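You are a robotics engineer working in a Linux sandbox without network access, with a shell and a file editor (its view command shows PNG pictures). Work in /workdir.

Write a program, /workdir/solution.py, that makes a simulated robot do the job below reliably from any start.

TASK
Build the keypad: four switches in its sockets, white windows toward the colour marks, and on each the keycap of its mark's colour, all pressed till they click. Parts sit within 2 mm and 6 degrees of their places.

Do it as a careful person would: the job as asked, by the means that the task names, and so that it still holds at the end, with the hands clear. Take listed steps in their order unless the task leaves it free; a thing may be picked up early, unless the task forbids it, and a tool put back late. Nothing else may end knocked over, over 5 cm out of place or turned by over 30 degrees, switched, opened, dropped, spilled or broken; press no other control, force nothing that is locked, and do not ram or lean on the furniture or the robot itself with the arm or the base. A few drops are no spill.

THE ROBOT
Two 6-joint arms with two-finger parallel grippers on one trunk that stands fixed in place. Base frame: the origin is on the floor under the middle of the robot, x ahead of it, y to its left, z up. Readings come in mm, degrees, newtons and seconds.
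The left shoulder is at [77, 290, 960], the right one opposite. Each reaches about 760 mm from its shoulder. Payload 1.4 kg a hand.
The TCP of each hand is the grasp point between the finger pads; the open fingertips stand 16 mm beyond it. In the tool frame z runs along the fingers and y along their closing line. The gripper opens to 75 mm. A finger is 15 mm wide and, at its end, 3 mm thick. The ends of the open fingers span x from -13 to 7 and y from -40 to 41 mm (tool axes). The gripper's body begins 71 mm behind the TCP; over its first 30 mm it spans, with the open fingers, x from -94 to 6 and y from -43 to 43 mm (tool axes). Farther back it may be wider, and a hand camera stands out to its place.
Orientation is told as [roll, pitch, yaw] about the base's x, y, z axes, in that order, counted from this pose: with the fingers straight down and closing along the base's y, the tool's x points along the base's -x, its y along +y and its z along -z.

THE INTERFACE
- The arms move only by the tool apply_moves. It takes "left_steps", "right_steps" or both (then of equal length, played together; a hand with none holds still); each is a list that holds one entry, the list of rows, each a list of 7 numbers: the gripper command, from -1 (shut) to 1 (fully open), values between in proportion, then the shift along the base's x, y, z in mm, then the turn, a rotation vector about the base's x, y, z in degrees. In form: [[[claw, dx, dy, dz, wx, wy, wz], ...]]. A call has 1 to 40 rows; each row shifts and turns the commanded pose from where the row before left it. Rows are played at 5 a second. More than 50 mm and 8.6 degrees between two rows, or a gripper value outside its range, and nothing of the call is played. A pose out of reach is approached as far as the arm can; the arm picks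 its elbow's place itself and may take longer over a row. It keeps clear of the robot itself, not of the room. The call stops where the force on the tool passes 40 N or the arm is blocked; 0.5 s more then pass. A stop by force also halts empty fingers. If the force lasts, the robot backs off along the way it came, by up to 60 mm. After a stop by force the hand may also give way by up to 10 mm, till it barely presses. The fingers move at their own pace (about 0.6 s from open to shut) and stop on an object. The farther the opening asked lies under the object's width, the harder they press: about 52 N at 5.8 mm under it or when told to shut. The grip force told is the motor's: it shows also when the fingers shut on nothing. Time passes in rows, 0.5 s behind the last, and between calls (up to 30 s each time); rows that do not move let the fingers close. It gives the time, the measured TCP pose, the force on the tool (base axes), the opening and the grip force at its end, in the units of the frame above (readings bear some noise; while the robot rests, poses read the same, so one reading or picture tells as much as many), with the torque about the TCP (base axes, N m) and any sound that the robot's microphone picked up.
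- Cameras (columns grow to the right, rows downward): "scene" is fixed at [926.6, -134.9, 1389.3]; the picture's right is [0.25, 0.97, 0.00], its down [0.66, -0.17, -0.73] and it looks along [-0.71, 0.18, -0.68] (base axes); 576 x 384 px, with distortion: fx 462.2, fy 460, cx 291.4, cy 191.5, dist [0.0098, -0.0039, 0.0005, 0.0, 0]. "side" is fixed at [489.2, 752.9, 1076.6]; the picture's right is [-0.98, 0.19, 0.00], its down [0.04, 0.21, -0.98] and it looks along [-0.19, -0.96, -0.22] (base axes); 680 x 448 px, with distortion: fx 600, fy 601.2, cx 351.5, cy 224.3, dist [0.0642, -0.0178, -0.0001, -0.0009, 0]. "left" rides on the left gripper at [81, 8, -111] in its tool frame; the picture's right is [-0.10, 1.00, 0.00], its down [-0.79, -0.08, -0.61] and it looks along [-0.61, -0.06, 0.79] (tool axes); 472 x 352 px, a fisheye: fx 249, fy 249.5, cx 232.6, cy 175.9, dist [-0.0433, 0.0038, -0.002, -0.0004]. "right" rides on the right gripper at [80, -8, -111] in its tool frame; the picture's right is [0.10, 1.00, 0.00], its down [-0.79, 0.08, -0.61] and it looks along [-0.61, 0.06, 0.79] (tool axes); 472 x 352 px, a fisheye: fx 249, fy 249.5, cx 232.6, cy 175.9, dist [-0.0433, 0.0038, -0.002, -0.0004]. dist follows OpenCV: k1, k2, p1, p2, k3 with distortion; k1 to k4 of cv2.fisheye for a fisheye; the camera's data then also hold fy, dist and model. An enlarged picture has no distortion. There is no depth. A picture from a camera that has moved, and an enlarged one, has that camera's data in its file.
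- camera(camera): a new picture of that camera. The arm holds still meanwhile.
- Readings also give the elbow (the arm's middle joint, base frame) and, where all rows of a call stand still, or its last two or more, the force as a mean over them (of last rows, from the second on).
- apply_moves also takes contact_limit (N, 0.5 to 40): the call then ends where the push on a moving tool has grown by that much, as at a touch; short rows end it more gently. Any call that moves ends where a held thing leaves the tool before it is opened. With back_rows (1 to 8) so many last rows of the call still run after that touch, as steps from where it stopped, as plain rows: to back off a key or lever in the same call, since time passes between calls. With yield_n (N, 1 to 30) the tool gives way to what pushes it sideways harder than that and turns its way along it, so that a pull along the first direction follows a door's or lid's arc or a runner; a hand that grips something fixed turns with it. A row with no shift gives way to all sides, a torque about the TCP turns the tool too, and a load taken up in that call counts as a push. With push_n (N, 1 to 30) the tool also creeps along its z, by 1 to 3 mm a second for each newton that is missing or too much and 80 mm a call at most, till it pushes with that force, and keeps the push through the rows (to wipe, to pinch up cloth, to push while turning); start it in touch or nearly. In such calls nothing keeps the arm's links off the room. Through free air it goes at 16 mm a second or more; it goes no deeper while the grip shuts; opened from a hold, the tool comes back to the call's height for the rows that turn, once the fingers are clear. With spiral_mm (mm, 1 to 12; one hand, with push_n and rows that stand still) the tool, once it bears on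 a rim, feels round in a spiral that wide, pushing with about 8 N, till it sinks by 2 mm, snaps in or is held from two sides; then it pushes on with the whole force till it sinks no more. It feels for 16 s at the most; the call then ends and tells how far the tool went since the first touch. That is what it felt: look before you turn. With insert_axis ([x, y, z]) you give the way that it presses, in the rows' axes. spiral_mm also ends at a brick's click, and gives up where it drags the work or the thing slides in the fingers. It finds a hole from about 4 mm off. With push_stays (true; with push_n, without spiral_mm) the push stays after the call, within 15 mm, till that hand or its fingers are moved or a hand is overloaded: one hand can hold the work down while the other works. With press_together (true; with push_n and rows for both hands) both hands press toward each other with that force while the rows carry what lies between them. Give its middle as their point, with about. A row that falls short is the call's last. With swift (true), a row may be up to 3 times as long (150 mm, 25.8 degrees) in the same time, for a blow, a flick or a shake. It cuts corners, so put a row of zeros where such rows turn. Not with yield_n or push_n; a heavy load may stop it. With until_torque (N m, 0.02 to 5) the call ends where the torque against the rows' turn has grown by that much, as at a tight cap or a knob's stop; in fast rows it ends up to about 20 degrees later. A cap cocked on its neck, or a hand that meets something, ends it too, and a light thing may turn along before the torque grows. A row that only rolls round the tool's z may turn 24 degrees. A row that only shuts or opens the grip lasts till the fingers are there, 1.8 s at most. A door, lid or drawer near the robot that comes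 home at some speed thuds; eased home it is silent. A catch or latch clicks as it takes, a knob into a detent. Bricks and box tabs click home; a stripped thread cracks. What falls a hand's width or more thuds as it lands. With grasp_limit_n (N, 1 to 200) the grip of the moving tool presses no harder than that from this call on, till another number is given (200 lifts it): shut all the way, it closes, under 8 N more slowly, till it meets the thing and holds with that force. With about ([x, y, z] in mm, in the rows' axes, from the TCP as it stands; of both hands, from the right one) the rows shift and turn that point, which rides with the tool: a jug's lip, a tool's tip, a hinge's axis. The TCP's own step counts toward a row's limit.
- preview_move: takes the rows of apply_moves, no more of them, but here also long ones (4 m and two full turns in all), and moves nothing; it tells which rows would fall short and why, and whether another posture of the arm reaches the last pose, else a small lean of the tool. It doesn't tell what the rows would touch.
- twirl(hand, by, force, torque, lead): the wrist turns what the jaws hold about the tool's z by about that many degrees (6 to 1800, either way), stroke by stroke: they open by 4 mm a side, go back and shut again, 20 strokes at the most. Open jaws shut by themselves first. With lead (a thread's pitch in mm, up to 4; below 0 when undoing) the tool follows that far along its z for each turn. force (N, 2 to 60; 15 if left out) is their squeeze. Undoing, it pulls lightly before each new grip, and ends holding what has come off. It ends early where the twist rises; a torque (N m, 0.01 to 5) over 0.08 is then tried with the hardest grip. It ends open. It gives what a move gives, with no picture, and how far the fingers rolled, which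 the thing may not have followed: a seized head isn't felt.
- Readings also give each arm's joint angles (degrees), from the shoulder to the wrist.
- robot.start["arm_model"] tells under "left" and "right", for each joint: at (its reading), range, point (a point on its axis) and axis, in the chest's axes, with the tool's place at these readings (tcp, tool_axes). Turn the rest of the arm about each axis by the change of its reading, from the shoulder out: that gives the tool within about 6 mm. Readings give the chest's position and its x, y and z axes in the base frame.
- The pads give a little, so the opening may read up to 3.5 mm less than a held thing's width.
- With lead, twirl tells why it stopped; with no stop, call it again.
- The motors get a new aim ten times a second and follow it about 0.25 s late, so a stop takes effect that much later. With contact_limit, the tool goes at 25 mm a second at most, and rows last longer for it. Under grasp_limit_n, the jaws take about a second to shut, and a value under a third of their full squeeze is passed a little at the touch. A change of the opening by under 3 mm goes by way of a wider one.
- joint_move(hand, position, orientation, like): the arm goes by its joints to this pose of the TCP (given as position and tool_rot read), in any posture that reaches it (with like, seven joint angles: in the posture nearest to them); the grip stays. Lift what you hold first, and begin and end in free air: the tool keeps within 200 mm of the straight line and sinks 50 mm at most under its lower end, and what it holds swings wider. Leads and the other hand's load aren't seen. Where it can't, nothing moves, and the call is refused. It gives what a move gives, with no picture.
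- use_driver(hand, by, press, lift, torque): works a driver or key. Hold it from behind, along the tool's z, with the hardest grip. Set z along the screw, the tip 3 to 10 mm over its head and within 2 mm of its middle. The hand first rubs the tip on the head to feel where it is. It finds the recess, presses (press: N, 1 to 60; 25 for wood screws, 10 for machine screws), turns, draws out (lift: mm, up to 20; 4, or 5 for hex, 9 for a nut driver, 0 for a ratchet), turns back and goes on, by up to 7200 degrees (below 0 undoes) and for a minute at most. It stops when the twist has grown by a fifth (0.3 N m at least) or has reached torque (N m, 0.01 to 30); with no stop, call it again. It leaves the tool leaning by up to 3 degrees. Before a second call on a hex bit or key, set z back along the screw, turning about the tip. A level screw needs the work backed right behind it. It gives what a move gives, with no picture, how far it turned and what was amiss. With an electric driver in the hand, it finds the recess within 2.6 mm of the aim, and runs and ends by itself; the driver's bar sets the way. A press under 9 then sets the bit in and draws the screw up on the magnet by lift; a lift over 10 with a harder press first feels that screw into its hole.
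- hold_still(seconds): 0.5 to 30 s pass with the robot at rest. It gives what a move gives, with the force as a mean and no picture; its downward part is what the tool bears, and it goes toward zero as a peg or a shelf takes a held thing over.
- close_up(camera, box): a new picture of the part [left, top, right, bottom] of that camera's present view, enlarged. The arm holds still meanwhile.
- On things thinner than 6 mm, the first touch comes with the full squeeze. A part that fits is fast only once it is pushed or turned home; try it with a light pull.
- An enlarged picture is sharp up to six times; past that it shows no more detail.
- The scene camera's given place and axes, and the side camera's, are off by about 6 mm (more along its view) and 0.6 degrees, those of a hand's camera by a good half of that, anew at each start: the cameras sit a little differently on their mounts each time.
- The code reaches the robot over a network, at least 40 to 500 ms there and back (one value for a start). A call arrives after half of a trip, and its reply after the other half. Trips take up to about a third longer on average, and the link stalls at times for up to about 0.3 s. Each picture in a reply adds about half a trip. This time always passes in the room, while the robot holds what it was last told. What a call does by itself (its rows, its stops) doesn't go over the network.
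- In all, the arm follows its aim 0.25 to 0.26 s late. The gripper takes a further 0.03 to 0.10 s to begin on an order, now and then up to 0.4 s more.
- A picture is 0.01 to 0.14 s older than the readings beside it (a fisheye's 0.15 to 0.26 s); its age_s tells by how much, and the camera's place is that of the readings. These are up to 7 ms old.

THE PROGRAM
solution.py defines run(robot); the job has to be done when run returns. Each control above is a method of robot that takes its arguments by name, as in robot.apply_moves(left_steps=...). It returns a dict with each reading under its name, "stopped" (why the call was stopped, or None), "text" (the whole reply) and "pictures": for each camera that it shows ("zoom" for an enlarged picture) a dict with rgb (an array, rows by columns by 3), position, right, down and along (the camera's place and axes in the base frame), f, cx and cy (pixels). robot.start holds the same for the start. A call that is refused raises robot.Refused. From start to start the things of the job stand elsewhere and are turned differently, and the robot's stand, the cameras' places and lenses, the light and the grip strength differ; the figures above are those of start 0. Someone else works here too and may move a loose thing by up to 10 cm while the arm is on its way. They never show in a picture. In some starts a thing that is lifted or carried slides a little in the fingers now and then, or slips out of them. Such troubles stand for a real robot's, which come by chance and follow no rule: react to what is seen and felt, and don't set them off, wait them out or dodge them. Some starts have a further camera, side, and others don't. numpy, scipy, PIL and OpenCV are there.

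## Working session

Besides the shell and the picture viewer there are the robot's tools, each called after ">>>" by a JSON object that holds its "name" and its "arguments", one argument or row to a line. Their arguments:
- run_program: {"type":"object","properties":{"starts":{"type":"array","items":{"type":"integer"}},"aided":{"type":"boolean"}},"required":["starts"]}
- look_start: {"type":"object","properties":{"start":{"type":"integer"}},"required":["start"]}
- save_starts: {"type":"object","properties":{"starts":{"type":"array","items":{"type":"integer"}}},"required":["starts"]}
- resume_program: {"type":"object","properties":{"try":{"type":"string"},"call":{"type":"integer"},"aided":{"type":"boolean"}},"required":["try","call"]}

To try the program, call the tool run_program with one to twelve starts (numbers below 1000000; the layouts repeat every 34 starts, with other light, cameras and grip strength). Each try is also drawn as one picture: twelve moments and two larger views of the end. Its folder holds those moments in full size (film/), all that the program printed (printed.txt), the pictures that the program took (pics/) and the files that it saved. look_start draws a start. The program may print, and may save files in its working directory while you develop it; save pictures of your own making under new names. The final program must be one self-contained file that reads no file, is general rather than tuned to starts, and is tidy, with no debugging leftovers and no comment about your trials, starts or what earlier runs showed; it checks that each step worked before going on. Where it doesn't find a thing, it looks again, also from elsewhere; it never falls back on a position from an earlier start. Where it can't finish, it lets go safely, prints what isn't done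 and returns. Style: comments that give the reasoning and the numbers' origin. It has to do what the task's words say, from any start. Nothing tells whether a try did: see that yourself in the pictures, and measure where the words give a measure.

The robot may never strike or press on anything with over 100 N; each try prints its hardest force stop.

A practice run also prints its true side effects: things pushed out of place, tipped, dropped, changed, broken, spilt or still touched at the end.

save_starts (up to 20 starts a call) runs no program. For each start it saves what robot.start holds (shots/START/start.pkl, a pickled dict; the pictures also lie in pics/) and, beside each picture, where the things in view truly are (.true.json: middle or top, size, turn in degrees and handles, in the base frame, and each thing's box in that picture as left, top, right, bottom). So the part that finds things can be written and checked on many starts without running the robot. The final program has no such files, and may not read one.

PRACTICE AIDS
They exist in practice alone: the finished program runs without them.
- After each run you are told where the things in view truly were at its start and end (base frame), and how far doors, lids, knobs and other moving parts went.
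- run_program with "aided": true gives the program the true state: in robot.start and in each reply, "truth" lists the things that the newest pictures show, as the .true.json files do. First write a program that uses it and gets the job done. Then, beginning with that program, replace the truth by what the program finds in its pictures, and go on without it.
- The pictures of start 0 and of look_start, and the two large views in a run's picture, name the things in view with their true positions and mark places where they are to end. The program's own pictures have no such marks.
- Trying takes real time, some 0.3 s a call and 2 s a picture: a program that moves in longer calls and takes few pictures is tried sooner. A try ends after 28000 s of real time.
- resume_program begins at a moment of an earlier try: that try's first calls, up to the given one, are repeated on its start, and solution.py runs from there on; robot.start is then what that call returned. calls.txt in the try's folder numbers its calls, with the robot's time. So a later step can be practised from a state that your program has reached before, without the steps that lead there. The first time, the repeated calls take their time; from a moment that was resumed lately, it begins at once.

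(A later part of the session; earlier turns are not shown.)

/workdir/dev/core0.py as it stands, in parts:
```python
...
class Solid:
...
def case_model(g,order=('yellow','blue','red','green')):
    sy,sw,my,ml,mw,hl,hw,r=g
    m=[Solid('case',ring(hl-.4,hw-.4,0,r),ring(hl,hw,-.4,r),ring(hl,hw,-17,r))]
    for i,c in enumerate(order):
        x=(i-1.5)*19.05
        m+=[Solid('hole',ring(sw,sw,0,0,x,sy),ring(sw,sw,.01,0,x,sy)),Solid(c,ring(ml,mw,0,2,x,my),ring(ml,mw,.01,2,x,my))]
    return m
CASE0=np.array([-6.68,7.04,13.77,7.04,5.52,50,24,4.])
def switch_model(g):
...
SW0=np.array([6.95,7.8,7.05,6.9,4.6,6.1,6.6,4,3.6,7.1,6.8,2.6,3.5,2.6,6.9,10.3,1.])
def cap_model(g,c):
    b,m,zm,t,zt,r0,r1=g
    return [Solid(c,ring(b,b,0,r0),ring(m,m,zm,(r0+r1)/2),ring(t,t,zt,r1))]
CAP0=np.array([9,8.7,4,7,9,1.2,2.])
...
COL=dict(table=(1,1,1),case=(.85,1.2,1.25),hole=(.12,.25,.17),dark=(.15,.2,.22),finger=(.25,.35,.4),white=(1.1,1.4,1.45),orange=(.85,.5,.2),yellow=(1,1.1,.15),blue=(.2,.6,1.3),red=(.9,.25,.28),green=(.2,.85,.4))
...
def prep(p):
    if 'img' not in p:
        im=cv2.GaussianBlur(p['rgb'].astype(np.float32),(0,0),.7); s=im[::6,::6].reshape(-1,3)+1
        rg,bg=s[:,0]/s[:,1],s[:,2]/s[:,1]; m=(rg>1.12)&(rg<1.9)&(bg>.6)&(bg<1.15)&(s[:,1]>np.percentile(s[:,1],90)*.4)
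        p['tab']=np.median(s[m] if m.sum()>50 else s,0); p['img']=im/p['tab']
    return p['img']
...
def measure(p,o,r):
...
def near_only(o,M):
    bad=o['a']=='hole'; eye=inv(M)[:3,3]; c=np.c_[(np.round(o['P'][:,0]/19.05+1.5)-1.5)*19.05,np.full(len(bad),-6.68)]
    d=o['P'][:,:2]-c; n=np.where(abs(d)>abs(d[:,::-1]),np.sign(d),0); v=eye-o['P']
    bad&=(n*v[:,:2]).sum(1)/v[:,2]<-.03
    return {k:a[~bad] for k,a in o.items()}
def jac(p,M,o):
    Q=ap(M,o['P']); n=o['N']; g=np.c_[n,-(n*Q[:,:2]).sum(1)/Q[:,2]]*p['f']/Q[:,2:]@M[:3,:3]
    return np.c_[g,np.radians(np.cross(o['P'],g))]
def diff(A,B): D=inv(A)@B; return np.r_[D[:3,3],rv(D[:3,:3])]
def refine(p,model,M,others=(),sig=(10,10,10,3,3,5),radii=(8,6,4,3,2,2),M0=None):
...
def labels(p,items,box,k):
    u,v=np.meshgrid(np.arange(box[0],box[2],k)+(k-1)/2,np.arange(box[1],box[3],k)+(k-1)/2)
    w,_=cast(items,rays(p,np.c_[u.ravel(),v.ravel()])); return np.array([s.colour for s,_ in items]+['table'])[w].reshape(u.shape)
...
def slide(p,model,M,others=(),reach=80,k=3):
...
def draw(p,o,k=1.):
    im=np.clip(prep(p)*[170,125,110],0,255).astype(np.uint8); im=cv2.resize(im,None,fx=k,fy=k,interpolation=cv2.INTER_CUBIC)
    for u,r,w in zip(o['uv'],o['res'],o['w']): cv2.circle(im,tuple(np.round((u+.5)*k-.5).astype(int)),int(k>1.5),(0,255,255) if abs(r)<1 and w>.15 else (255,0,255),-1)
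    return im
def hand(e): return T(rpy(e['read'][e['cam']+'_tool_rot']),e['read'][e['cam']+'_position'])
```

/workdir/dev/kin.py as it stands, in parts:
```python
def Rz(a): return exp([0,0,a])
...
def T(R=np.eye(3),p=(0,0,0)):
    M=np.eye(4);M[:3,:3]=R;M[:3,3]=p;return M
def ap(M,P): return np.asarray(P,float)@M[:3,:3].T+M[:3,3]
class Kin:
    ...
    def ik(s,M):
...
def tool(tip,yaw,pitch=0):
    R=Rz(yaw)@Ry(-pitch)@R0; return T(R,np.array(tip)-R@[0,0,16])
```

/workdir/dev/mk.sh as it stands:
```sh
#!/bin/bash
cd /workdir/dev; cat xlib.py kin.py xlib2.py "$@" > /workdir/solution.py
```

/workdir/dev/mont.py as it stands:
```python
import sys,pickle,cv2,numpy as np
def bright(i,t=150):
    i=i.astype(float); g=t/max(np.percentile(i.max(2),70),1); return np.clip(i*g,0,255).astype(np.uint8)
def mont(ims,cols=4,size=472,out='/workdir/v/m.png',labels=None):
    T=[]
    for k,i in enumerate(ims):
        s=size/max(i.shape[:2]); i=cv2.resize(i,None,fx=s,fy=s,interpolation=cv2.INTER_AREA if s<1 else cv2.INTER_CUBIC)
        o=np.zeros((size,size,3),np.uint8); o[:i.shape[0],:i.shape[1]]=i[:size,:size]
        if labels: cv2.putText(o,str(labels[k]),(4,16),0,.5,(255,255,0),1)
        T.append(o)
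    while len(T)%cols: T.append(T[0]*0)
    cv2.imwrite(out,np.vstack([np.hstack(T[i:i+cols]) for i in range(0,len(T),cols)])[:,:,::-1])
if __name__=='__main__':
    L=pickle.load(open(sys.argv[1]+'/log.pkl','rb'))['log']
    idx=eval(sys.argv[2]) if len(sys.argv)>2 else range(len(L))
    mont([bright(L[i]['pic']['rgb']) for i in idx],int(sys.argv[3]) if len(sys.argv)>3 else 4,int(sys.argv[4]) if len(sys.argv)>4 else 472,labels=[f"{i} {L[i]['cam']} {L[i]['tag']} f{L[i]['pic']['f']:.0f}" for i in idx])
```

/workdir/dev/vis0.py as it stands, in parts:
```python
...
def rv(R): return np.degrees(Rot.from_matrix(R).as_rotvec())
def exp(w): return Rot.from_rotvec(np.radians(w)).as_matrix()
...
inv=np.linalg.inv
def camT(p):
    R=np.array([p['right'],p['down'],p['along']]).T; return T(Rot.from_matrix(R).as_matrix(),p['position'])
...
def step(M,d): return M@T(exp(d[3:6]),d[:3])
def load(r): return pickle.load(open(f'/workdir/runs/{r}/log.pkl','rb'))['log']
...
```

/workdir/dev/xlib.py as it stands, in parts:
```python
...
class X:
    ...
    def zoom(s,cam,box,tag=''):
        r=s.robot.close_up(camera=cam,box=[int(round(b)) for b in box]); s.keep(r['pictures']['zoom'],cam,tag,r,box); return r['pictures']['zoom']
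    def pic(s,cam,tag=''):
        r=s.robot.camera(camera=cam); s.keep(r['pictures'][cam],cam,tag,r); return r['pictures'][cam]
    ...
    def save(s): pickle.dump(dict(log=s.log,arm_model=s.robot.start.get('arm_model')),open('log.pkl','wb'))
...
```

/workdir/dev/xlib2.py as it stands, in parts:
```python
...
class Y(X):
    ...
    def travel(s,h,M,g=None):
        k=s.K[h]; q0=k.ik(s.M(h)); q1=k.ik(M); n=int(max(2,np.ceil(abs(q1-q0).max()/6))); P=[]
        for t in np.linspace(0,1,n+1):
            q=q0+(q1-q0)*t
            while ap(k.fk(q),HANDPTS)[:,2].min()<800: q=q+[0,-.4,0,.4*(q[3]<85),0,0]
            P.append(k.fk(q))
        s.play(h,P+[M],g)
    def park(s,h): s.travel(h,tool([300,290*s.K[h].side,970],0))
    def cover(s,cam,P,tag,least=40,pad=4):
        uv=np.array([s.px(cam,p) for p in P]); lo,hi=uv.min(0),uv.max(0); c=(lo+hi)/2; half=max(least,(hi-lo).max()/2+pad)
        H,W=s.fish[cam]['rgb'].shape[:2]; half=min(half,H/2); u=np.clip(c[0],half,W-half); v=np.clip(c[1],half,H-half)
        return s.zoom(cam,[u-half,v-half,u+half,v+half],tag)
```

View /workdir/v/m.png

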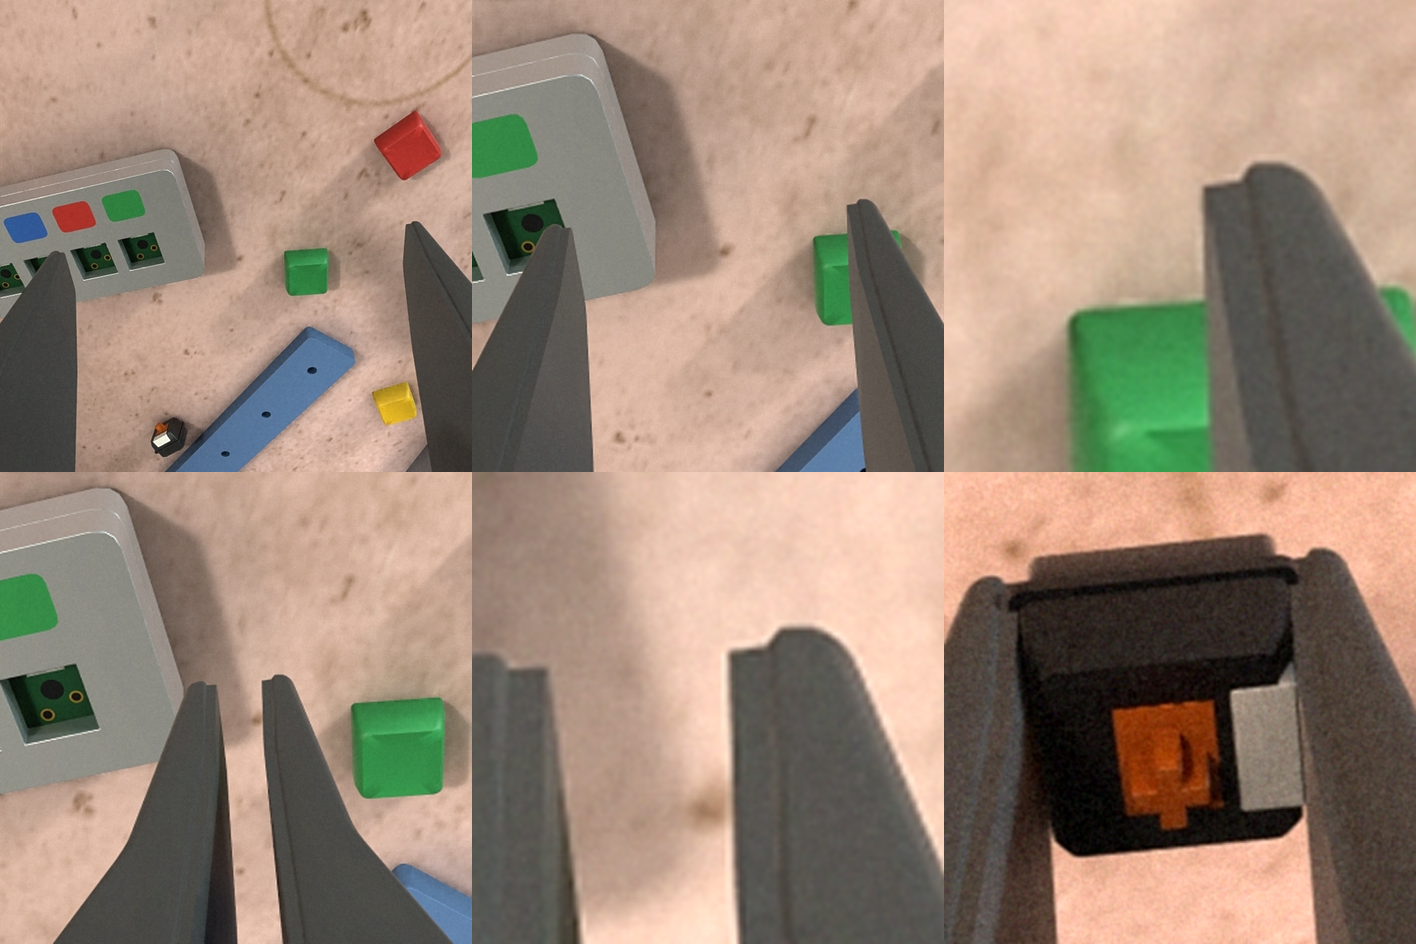

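```bash
cd /workdir/dev; cat >> core0.py <<'E'
def finger_model(g,op):
    th,sl,pad,pz,px,r,xs,fl=g; out=[]; y=op/2
    for s in(1,-1):
        S=np.array([1,s,1])
        def sec(z,x0,x1,t,r): return [[x0,y+1.2,z],[x0,y+t,z],[x1,y+1.2,z],[x1,y+t-r,z],[x1-.3*r,y+t-.3*r,z],[x1-r,y+t,z]]
        out.append(Solid('finger',np.array(sec(16,-5,4.6,th-.9,.3)+sec(15.6,-6.2,5.6,th-.25,r*.8)+sec(14.4,-7.8,6,th,r)+sec(-16,-36,6+30*xs,th+30*sl,r))*S))
        out.append(Solid('finger',np.array([[x,y+yy,z] for yy in(pad,1.3) for x,z in((px,pz),(-6,pz),(-6-fl*(pz+16),-16),(px+30*xs,-16))])*S))
        out.append(Solid('mask',np.array([[x,y+yy,z] for z,x0,t in((-12,-34,th+28*sl+1),(-60,-94,34)) for x in(x0,7) for yy in(-1,t)])*S))
    return out
FI0=np.array([3.2,.16,0,15.6,5.6,1,0,.92])
COL['mask']=COL['finger']
_outline=outline
def outline(*a,**k):
    o=_outline(*a,**k); ok=(o['a']!='mask')&(o['b']!='mask'); return {k:v[ok] for k,v in o.items()}
def bundle(obs,build,g0,gs,Ms,sig,radii=(6,4,3,2,2,2)):
    """obs: list of (pic, pose index, arg, others); Ms poses"""
    g=g0.copy(); M0=[M.copy() for M in Ms]; Ms=list(Ms); ng=len(g); n=ng+6*len(Ms)
    for r in radii:
        rows=[];O=[]
        for p,k,arg,oth in obs:
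            m=build(g,arg); o=outline(p,m,Ms[k],oth)
            if m[0].colour=='case': o=near_only(o,Ms[k])
            off,w=measure(p,o,r); J=np.zeros((len(off),n)); J6=jac(p,Ms[k],o); J[:,ng+6*k:ng+6*k+6]=J6
            for j in range(ng):
                g2=g.copy();g2[j]+=.01;m2=build(g2,arg); V=np.vstack([s.points for s in m2]); b=np.r_[0,np.cumsum([len(s.points) for s in m2])][o['K']]
                P=V[b+o['I'][:,0]]*(1-o['W'][:,None])+V[b+o['I'][:,1]]*o['W'][:,None]; J[:,j]=((P-o['P'])*J6[:,:3]).sum(1)/.01
            rows.append((J,off,w)); o['off']=off;o['w']=w;o['J']=J;O.append(o)
        J,off,w=[np.concatenate(a) for a in zip(*rows)]
        Wp=np.diag(1/np.r_[gs,np.tile(sig,len(Ms))]**2); e=np.r_[g-g0,np.concatenate([diff(a,b) for a,b in zip(M0,Ms)])]; d=np.zeros(n)
        for _ in range(6):
            res=off-J@d; ww=w/(1+(res/(r/4))**2)/(r/2)**2; d=np.linalg.solve((J.T*ww)@J+Wp,J.T@(ww*off)-Wp@e)
        g=g+d[:ng]; Ms=[step(M,d[ng+6*k:ng+6*k+6]) for k,M in enumerate(Ms)]
    for o in O: o['res']=o['off']-o['J']@d
    print('median res %.3f inl %.2f'%(np.median(abs(off-J@d)),np.mean(abs(off-J@d)<1)))
    return g,Ms,O
E
cat > c4.py <<'E'
from core0 import *
from mont import mont
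obs=[];Ms=[];keys=[];Xn={}
for s in(0,2,5,9):
    L=load(f'007_start{s}')
    for h in('left','right'):
        E=[e for e in L if e['cam']==h]; X=[inv(camT(e['pic']))@hand(e) for e in E]
        M=T(Rot.from_matrix([x[:3,:3] for x in X]).mean().as_matrix(),np.mean([x[:3,3] for x in X],0)); Xn[s,h]=M
        F=[e for e in E if e['tag']=='fingers' or 'key' in e['tag']]
        e=[e for e in F if e['tag']=='fingers'][-1]; m=finger_model(FI0,e['read'][h+'_opening'])
        M1,sc=slide(e['pic'],m,M,(),60); M1,q,_,_=refine(e['pic'],m,M1,sig=(5,5,5,.3,.3,.3))
        e=[e for e in F if e['tag']=='fingers'][-2]; m=finger_model(FI0,e['read'][h+'_opening'])
        M1,q,_,_=refine(e['pic'],m,M1,sig=(5,5,5,.3,.3,.3),radii=(12,8,6,4))
        M1[:3,:3]=M[:3,:3]
        for e in F: obs.append((e['pic'],len(Ms),e['read'][h+'_opening'],()))
        Ms.append(M1);keys.append((s,h))
g,Ms,O=bundle(obs,finger_model,FI0,np.array([.5,.05,.5,.5,.2,.3,.02,.1]),Ms,np.array([5,5,5,.35,.35,.35]),radii=(8,6,4,3,2,2,2))
print(g.round(3))
for k,M in zip(keys,Ms): print(k,inv(Xn[k])[:3,3],diff(Xn[k],M))
pickle.dump(dict(g=g,X=dict(zip(keys,Ms)),Xn=Xn),open('fing.pkl','wb'))
# per-picture scatter
for (p,k,op,_),o in list(zip(obs,O))[:22]:
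    M,q,_,_=refine(p,finger_model(g,op),Ms[k],sig=(5,5,5,.01,.01,.01),radii=(3,2,2)); print(keys[k],op,'%.2f'%q,diff(Ms[k],M)[:3])
mont([draw(obs[i][0],O[i],2) for i in(4,5,6,19,20,21)],3,640)
E
time python3 c4.py
```

```text
median res 0.269 inl 0.89
[ 3.34  0.18  0.02 15.58  5.12  1.24 -0.    0.84]
(0, 'left') [  80.45    7.03 -111.12] [-0.93  0.56  1.29  0.17 -0.4   0.06]
(0, 'right') [  80.26   -7.49 -111.76] [ 2.87 -1.21 -7.2  -0.26  0.06  0.04]
(2, 'left') [  81.22    7.62 -111.35] [-3.98 -0.77  1.67  0.44 -0.1  -0.08]
(2, 'right') [  79.72   -7.97 -111.73] [-5.26 -0.63  2.42  0.43 -0.04  0.27]
(5, 'left') [  79.72    7.61 -111.13] [ 0.2   0.85  0.37  0.01 -0.34  0.24]
(5, 'right') [  80.46   -7.7  -111.61] [-0.54 -1.71 -2.94  0.2   0.05  0.05]
(9, 'left') [  81.65    7.94 -111.53] [ 0.11 -0.25  2.58  0.04  0.12  0.47]
(9, 'right') [  79.84   -8.35 -111.88] [ 1.45  0.46 -0.94 -0.3   0.16  0.24]
(0, 'left') 30.4 0.96 [ 0.07  0.03 -0.23]
(0, 'left') 30.4 1.00 [ 0.05  0.   -0.08]
(0, 'left') 30.4 1.00 [ 0.05  0.01 -0.09]
(0, 'left') 30.4 1.00 [ 0.04 -0.01 -0.03]
(0, 'left') 74.9 0.91 [-0.09 -0.02  0.09]
(0, 'left') 30.1 0.94 [-0.3  -0.01  0.52]
(0, 'left') 3.8 0.91 [ 1.47  0.11 -2.64]
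(0, 'right') 29.7 0.99 [ 0.15  0.03 -0.31]
(0, 'right') 29.7 0.86 [-0.48 -0.09  0.88]
(0, 'right') 29.7 1.00 [ 0.03 -0.01 -0.02]
(0, 'right') 29.7 1.00 [ 0.08 -0.   -0.13]
(0, 'right') 74.9 0.95 [-0.29  0.01  0.42]
(0, 'right') 30.1 0.78 [-0.07  0.01  0.07]
(0, 'right') 4.5 0.75 [-1.46  0.16  2.48]
(2, 'left') 30.4 1.00 [-0.04 -0.02  0.15]
(2, 'left') 30.4 0.82 [-0.11 -0.05  0.23]
(2, 'left') 30.4 1.00 [ 0.08  0.02 -0.12]
(2, 'left') 30.4 1.00 [ 0.07  0.03 -0.11]
(2, 'left') 30.4 0.98 [ 0.06  0.04 -0.19]
(2, 'left') 30.4 1.00 [-0.   -0.02  0.04]
(2, 'left') 30.4 1.00 [ 0.07  0.03 -0.18]
(2, 'left') 30.4 0.96 [-0.01 -0.01  0.06]
real	0m10.248s
user	0m10.586s
sys	0m0.409s
```

View /workdir/v/m.png

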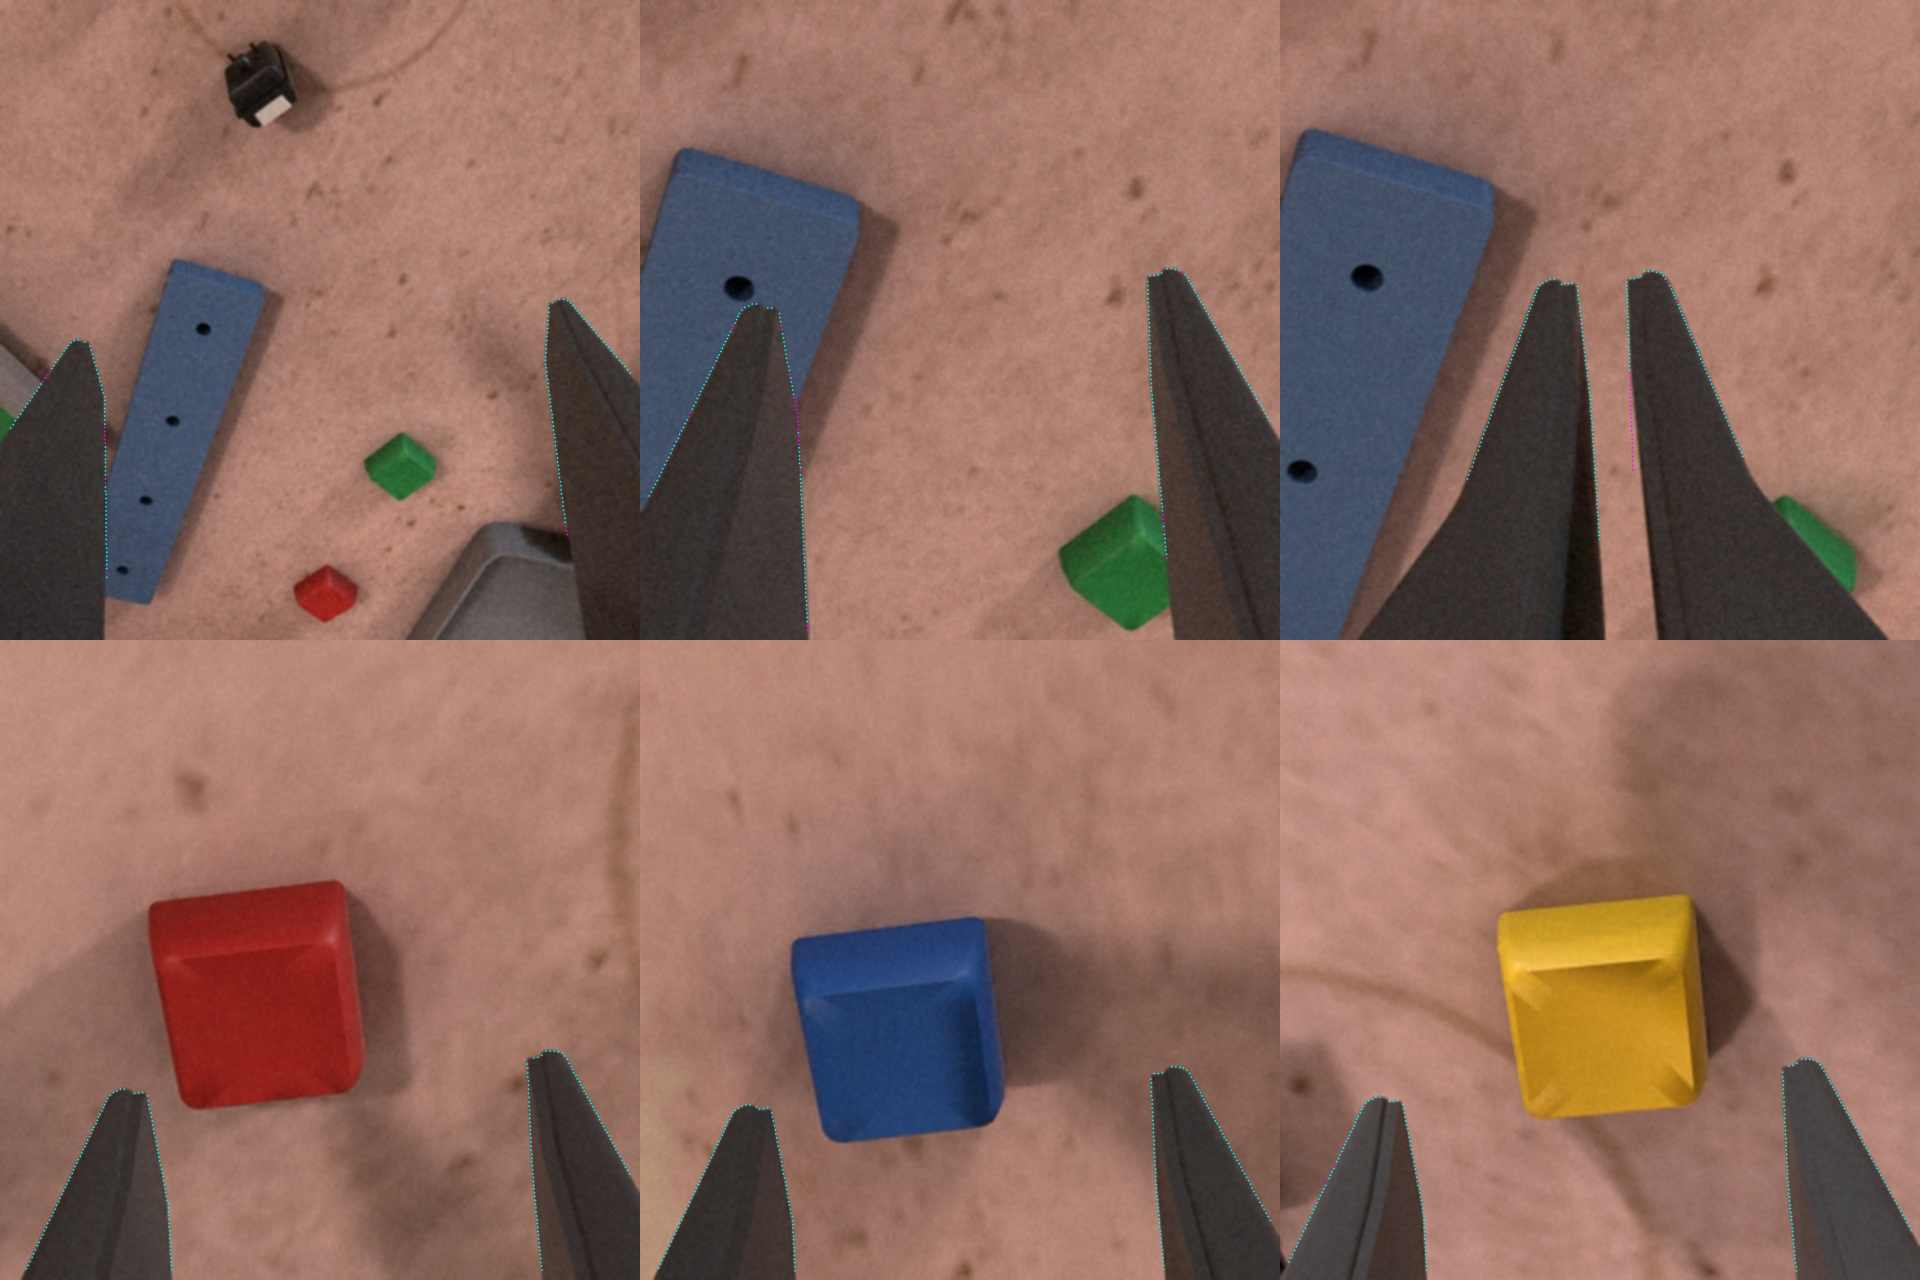

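```bash
cd /workdir/dev; cat >> core0.py <<'E'
def chain(k,q):
    M=np.eye(4);A=[];P=[]
    for a,p,d in zip(k.ax,k.pt,q-k.at):
        A.append(M[:3,:3]@a);P.append(ap(M,p));R=exp(a*d);M=M@T(R,p-R@p)
    return np.array(A),np.array(P),M@k.M
def sens(k,H):
    """6 x n: twist at the fingertip (base axes) per parameter"""
    A,P,_=chain(k,k.ik(H)); tip=ap(H,[0,0,16]); masses=[(1,(P[1]+P[2])/2,1.2),(2,(P[2]+P[3])/2,.9),(3,P[4],.4),(5,ap(H,[-35,0,-100]),.9)]
    g=np.array([sum(A[j]@np.cross(c-P[j],[0,0,-9.81*m])/1000 for l,c,m in masses if l>=j) for j in range(6)])
    tw=lambda A,P:np.c_[np.radians(np.cross(A,tip-P)),A]
    Jq=tw(A,P); R=H[:3,:3].T; Z=np.zeros((3,3))
    return np.vstack([Jq,(Jq*g[:,None])[1:5],tw(np.eye(3)[:2],P[0]),np.c_[np.eye(3),Z],np.c_[Z,R],np.c_[R,Z]]).T
def bend(H,d):
    tip=ap(H,[0,0,16]); R=exp(d[3:]); return T(R,tip+d[:3]-R@tip)@H
E
cat > c5.py <<'E'
from core0 import *
lay=pickle.load(open('lay.pkl','rb')); fit=pickle.load(open('casefit.pkl','rb')); F=pickle.load(open('fing.pkl','rb'))
mu=np.zeros(21); mu[6:10]=[.05,.25,.1,.1]
sig=np.r_[1,1,1,2,1.5,2.5,.1,.15,.3,.3,.5,.5,2,2,2,.35,.35,.35,.5,.3,.5]
data={}
for s in(0,2,5,9):
    L=load(f'007_start{s}'); st=pickle.load(open(f'../shots/{s}/start.pkl','rb')); c=[t for t in lay[s] if 'keypad' in t['name']][0]; W=T(Rz(c['yaw']+180),np.array(c['centre'])+[0,0,9])
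    for h in('left','right'):
        k=Kin(st,h); S=[];Y=[]
        for i,e in enumerate(L):
            if e['tag']=='case' and e['cam']==h and (s,i) not in((2,2),(2,27)):
                H=camT(e['pic'])@F['Xn'][s,h]; Ht=W@inv(fit[s,i])@F['X'][s,h]
                S.append(sens(k,H)); Y.append(np.r_[ap(Ht,[0,0,16])-ap(H,[0,0,16]),rv(Ht[:3,:3]@H[:3,:3].T)])
        data[s,h]=(np.array(S),np.array(Y))
ns=np.array([.7,.7,.5,.22,.22,.17])
def solve(S,Y):
    A=(S/ns[:,None]).reshape(-1,21); b=((Y-S@mu)/ns).ravel(); return mu+np.linalg.solve(A.T@A+np.diag(sig**-2),A.T@b)
for it in range(8):
    th={k:solve(*d) for k,d in data.items()}; a=np.array(list(th.values())); mu[6:10]=a.mean(0)[6:10]
print('mean',a.mean(0));print('std ',a.std(0))
for n in(1,2,3,5,8):
    E=[]
    for k,(S,Y) in data.items():
        for r in range(len(S)):
            o=np.roll(np.arange(len(S)),r); t=solve(S[o[1:n+1]],Y[o[1:n+1]]); E.append(Y[o[0]]-S[o[0]]@t)
    print(n,'pred rms',np.sqrt(np.mean(np.square(E),0)))
print('prior',np.sqrt(np.mean(np.square(np.concatenate([Y-S@mu for S,Y in data.values()])),0)))
pickle.dump(th,open('theta.pkl','wb'))
E
python3 c5.py
cat > c6.py <<'E'
from core0 import *
from mont import mont
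lay=pickle.load(open('lay.pkl','rb')); F=pickle.load(open('fing.pkl','rb')); th=pickle.load(open('theta.pkl','rb'))
D={'sw':([],[],[]),'cap':([],[],[])}
for s in(0,2,5,9):
    L=load(f'007_start{s}'); st=pickle.load(open(f'../shots/{s}/start.pkl','rb'))
    for i,e in enumerate(L):
        if 'key' not in e['tag'] or (s,i)==(0,27): continue
        h=e['cam'];p=e['pic'];H=camT(p)@F['Xn'][s,h]; Ht=bend(H,sens(Kin(st,h),H)@th[s,h]); X=F['X'][s,h]
        t=min(lay[s],key=lambda t:np.linalg.norm(np.array(t['centre'][:2])-ap(H,[0,0,16])[:2]))
        if t['tilt']: continue
        kind='sw' if 'switch' in t['name'] else 'cap'; c=t['name'].split()[0]
        W=T(Rz(t['yaw']+180),[*t['centre'][:2],750+8.2*(kind=='sw')]); m=switch_model(SW0) if kind=='sw' else cap_model(CAP0,c)
        oth=[(f,X) for f in finger_model(F['g'],e['read'][h+'_opening'])]; M0=X@inv(Ht)@W
        M,sc=slide(p,m,M0,oth,60); M,q,_,o=refine(p,m,M,oth,sig=(3,3,.7,.4,.4,2),M0=M0)
        D[kind][0].append((p,len(D[kind][1]),c,oth)); D[kind][1].append(M); D[kind][2].append(M0)
ims=[]
for kind,build,g0 in(('sw',lambda g,a:switch_model(g),SW0),('cap',cap_model,CAP0)):
    obs,Ms,M0=D[kind]
    Ms=[step(a,np.r_[diff(a,b)[:3]-inv(b)[:3,3]/inv(b)[2,3]*diff(a,b)[2],0,0,diff(a,b)[5]]) for a,b in zip(M0,Ms)]
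    g,Ms,O=bundle(obs,build,g0,np.full(len(g0),.3),Ms,np.array([3,3,.7,.4,.4,2]),radii=(4,3,2,2,2,2)); print(g.round(2))
    R=[]
    for (p,k,c,oth),M in zip(obs,Ms):
        M2,q,cov,o=refine(p,build(g,c),M,oth,sig=(9,9,9,.4,.4,5),radii=(3,2,2)); M3=refine(p,build(g,c),M,oth,sig=(9,9,9,9,9,5),radii=(3,2,2,2))[0]
        R.append(np.r_[diff(M0[k],M2),q,diff(M0[k],M3)[2:5]])
    print(np.array(R)); ims+=[draw(obs[i][0],O[i],2)[150:750,170:770] for i in(0,4,6,7)]
    pickle.dump((obs,Ms),open(kind+'fit.pkl','wb'))
mont(ims,4,480)
E
python3 c6.py
```

```text
mean [ 0.14 -0.    0.   -0.62  0.54 -0.32  0.01  0.14  0.38  0.65  0.03 -0.66 -0.31 -0.41 -0.5  -0.02  0.23  0.1   0.61 -0.09 -0.15]
std  [0.34 0.37 0.33 1.44 0.55 2.06 0.02 0.04 0.07 0.12 0.58 0.28 4.71 1.89 1.38 0.2  0.19 0.1  0.56 0.11 0.35]
1 pred rms [1.63 2.11 1.43 0.5  0.69 0.29]
2 pred rms [1.29 1.74 1.05 0.4  0.4  0.22]
3 pred rms [1.2  1.5  0.91 0.33 0.34 0.2 ]
5 pred rms [1.02 1.25 0.64 0.3  0.28 0.18]
8 pred rms [0.94 1.18 0.52 0.25 0.27 0.17]
prior [3.6  4.15 3.15 1.34 2.2  2.04]
median res 0.150 inl 0.92
[ 6.69  7.78  7.09  7.02  4.46  6.24  6.61  4.1   3.62  7.18  6.68  2.69  3.55  2.63  6.92 10.33  1.28]
[[-1.33  0.26 -0.27 -0.19  0.33  0.41  0.96 -0.27 -0.2   0.45]
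 [ 0.58 -0.19 -1.14  0.68  0.34 -0.2   0.99 -1.14  0.71  0.35]
 [-0.82 -0.45 -0.85 -0.39 -0.39  0.18  0.93 -0.85 -0.45 -0.43]
 [-1.4   0.91 -0.09  0.09  0.03  0.55  0.97 -0.09  0.1   0.04]
 [ 1.4   1.32  2.81  0.46 -0.11  0.68  0.72  2.81  0.47 -0.09]
 [ 1.77  0.64  2.21 -0.83 -0.76  0.39  0.91  2.23 -0.88 -1.36]
 [-1.87 -0.2   0.7  -0.08  0.96 -0.07  0.84  0.71 -0.1   1.02]
 [ 0.03  0.91 -0.4  -0.4   0.06 -0.37  0.99 -0.4  -0.42  0.07]
 [ 0.53 -0.9   1.19 -0.69 -0.78 -0.26  0.91  1.18 -0.84 -0.84]
 [ 1.12 -0.13 -0.64  0.38 -0.07  0.22  0.9  -0.63  0.42 -0.07]
 [ 0.89  1.07 -0.81 -0.04  0.22  0.06  0.94 -0.81 -0.05  0.23]
 [ 0.22  0.22 -0.72  0.32  0.12  0.33  0.9  -0.72  0.34  0.12]
 [-0.52  0.31 -0.87  0.08  0.02  0.17  0.96 -0.87  0.09  0.02]]
median res 0.154 inl 0.97
[9.   8.87 4.33 8.05 8.85 0.99 1.5 ]
[[ 0.69  0.92 -0.6   0.22 -0.8   0.83  0.95 -1.04  0.45 -2.25]
 [ 1.1   0.56  0.13 -0.56  1.1  -0.23  0.91 -0.01 -0.76  1.28]
 [ 0.33 -0.28  0.82  0.95 -0.57  0.59  0.96  0.87  1.17 -1.13]
 [ 0.64 -0.17  0.67 -0.14 -0.05  0.56  0.99  0.64 -0.25 -0.71]
 [ 2.03 -0.11  2.37 -0.42 -0.11  0.4   0.99  2.49 -0.32 -2.41]
 [-0.86 -0.21 -0.44  0.53  0.01 -0.29  1.   -0.5   0.88 -0.63]
 [ 0.4   0.16 -0.69 -0.86  0.05  0.54  1.   -0.76 -1.5   1.84]
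 [-0.25  2.19  2.17  0.13 -0.32 -0.15  1.    2.18  1.07 -0.55]
 [ 1.11 -0.75  0.47  0.13 -0.51 -0.59  0.99  0.37  1.09 -1.13]
 [ 1.44  1.24  0.3  -0.04 -0.06 -0.16  1.    0.26  0.01 -0.52]
 [ 0.18  0.86 -0.95  0.45 -0.07 -0.32  0.98 -0.93  0.73 -2.02]
 [-0.54  2.01  2.17  1.25  0.21 -0.31  0.95  2.09  1.45  0.25]
 [ 0.22 -0.94 -2.68  0.31  0.12 -0.09  1.   -2.7   0.37 -0.  ]
 [ 1.54  1.13 -2.1  -0.02  0.2  -0.27  1.   -2.13  0.2   0.32]
 [ 0.51 -1.42 -0.11  0.1   0.24  0.5   1.   -0.09  0.89  0.31]
 [-0.09  1.   -1.33 -0.02  0.41  1.04  0.77 -0.7   0.12  1.74]]
```

View /workdir/v/m.png

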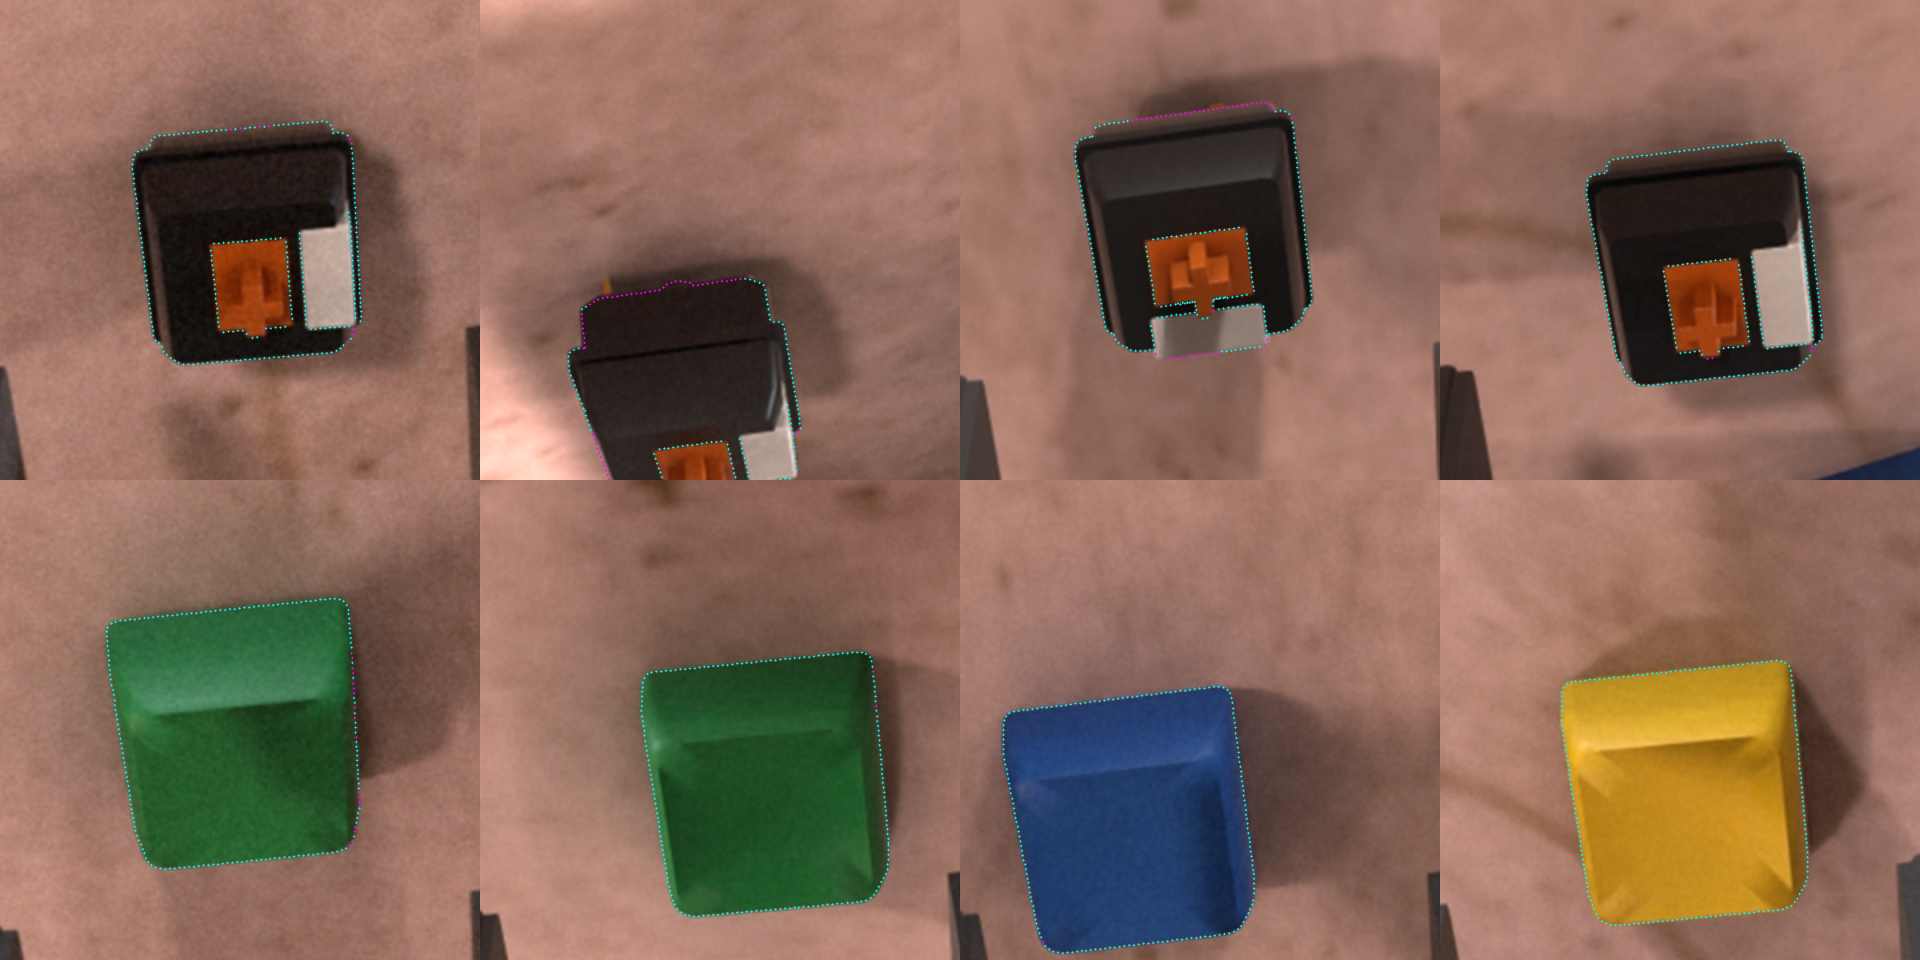

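```bash
cd /workdir/dev; cat > c7.py <<'E'
from core0 import *
from collections import defaultdict
F=pickle.load(open('fing.pkl','rb')); fit=pickle.load(open('casefit.pkl','rb'))
S=defaultdict(list)
def add(p,items,pre=''):
    im=cv2.resize(prep(p)[:471,:471],None,fx=1/3,fy=1/3,interpolation=cv2.INTER_AREA); lab=labels(p,items,(0,0,471,471),3)
    for c in set(lab.ravel()):
        m=cv2.erode((lab==c).astype(np.uint8),np.ones((3,3),np.uint8))>0
        if m.sum()>5: v=im[m]; S[pre+c].append(v[np.random.randint(len(v),size=100)])
for kind in('sw','cap'):
    obs,Ms=pickle.load(open(kind+'fit.pkl','rb'))
    for (p,k,c,oth),M in zip(obs,Ms): add(p,[(s,M) for s in(switch_model(SW0) if kind=='sw' else cap_model(CAP0,c))]+oth)
for s in(0,2,5,9):
    L=load(f'007_start{s}')
    for i,e in enumerate(L):
        if e['tag']=='case' and (s,i) not in((2,2),(2,27)): add(e['pic'],[(m,fit[s,i]) for m in case_model(CASE0)]+[(f,F['X'][s,e['cam']]) for f in finger_model(F['g'],75)],'c_')
for c,v in sorted(S.items()):
    v=np.concatenate(v); l=np.log(v+.08); f=np.c_[l.mean(1),l[:,0]-l[:,1],l[:,2]-l[:,1]]; q=np.percentile(f,[10,50,90],axis=0)
    print('%-9s'%c,'rgb',np.median(v,0),'L',q[:,0],'a',q[:,1],'b',q[:,2])
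E
python3 c7.py
cat > e4.py <<'E'
def run(robot):
    x=Y(robot)
    x.park('right'); x.park('left')
    x.pic('scene','scene')
    for cx in(330,570):
        for cy in(-70,190):
            x.cover('scene',[[cx+a,cy+b,755] for a in(-135,135) for b in(-145,145)],'tile',pad=0) if 0 else None
            uv=np.array([x.px('scene',[cx+a,cy+b,755]) for a in(-135,135) for b in(-145,145)]); lo=np.clip(uv.min(0),0,[560,370]); hi=np.clip(uv.max(0),10,[576,384])
            x.zoom('scene',[*lo,*hi],'tile')
    x.travel('left',tool([450,130,900],-25,-5),1); x.zoom('left',[116,0,356,170],'over'); x.park('left')
    x.travel('right',tool([450,-70,900],25,-5),1); x.zoom('right',[116,0,356,170],'over')
    x.save()
E
./mk.sh e4.py
```

```text
blue      rgb [0.22 0.5  0.99] L [-0.83 -0.56 -0.31] a [-0.71 -0.62 -0.42] b [0.46 0.6  0.64]
c_blue    rgb [0.3  0.63 1.18] L [-0.51 -0.35 -0.19] a [-0.7  -0.61 -0.43] b [0.48 0.59 0.63]
c_case    rgb [0.82 0.95 1.  ] L [-0.21  0.    0.22] a [-0.18 -0.15 -0.04] b [0.01 0.05 0.08]
c_finger  rgb [0.34 0.38 0.4 ] L [-1.07 -0.79 -0.46] a [-0.17 -0.09  0.02] b [-0.06  0.04  0.1 ]
c_green   rgb [0.31 0.91 0.52] L [-0.69 -0.49 -0.26] a [-1.05 -0.92 -0.68] b [-0.61 -0.51 -0.3 ]
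c_hole    rgb [0.15 0.31 0.19] L [-1.78 -1.26 -0.62] a [-0.77 -0.36 -0.13] b [-0.52 -0.29 -0.02]
c_mask    rgb [0.35 0.39 0.41] L [-1.02 -0.77 -0.39] a [-0.19 -0.09  0.03] b [-0.04  0.03  0.1 ]
c_red     rgb [1.   0.36 0.33] L [-0.71 -0.54 -0.3 ] a [0.6  0.92 1.1 ] b [-0.14 -0.06  0.02]
c_table   rgb [0.99 0.98 0.98] L [-0.36  0.06  0.3 ] a [-0.08  0.01  0.09] b [-0.06 -0.    0.04]
c_yellow  rgb [1.23 1.17 0.26] L [-0.32 -0.19  0.04] a [0.04 0.06 0.13] b [-1.55 -1.26 -0.71]
dark      rgb [0.2  0.2  0.21] L [-1.55 -1.27 -0.8 ] a [-0.14 -0.03  0.06] b [-0.08  0.01  0.07]
finger    rgb [0.34 0.38 0.4 ] L [-1.02 -0.79 -0.54] a [-0.19 -0.07  0.01] b [-0.05  0.03  0.1 ]
green     rgb [0.24 0.74 0.42] L [-1.02 -0.68 -0.38] a [-1.01 -0.9  -0.75] b [-0.59 -0.49 -0.39]
mask      rgb [0.34 0.4  0.43] L [-1.02 -0.76 -0.5 ] a [-0.21 -0.09 -0.01] b [-0.05  0.04  0.11]
orange    rgb [0.78 0.41 0.12] L [-1.15 -0.83 -0.6 ] a [0.48 0.56 0.69] b [-1.14 -0.88 -0.6 ]
red       rgb [0.84 0.27 0.25] L [-0.91 -0.75 -0.62] a [0.82 0.93 1.03] b [-0.12 -0.06 -0.01]
table     rgb [0.99 0.99 0.98] L [-0.21  0.07  0.18] a [-0.02  0.    0.02] b [-0.03 -0.    0.02]
white     rgb [1.07 1.27 1.33] L [-0.03  0.26  0.33] a [-0.17 -0.16 -0.1 ] b [-0.    0.04  0.06]
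yellow    rgb [1.06 1.01 0.21] L [-0.47 -0.37 -0.13] a [-0.02  0.04  0.06] b [-1.59 -1.29 -1.08]
```

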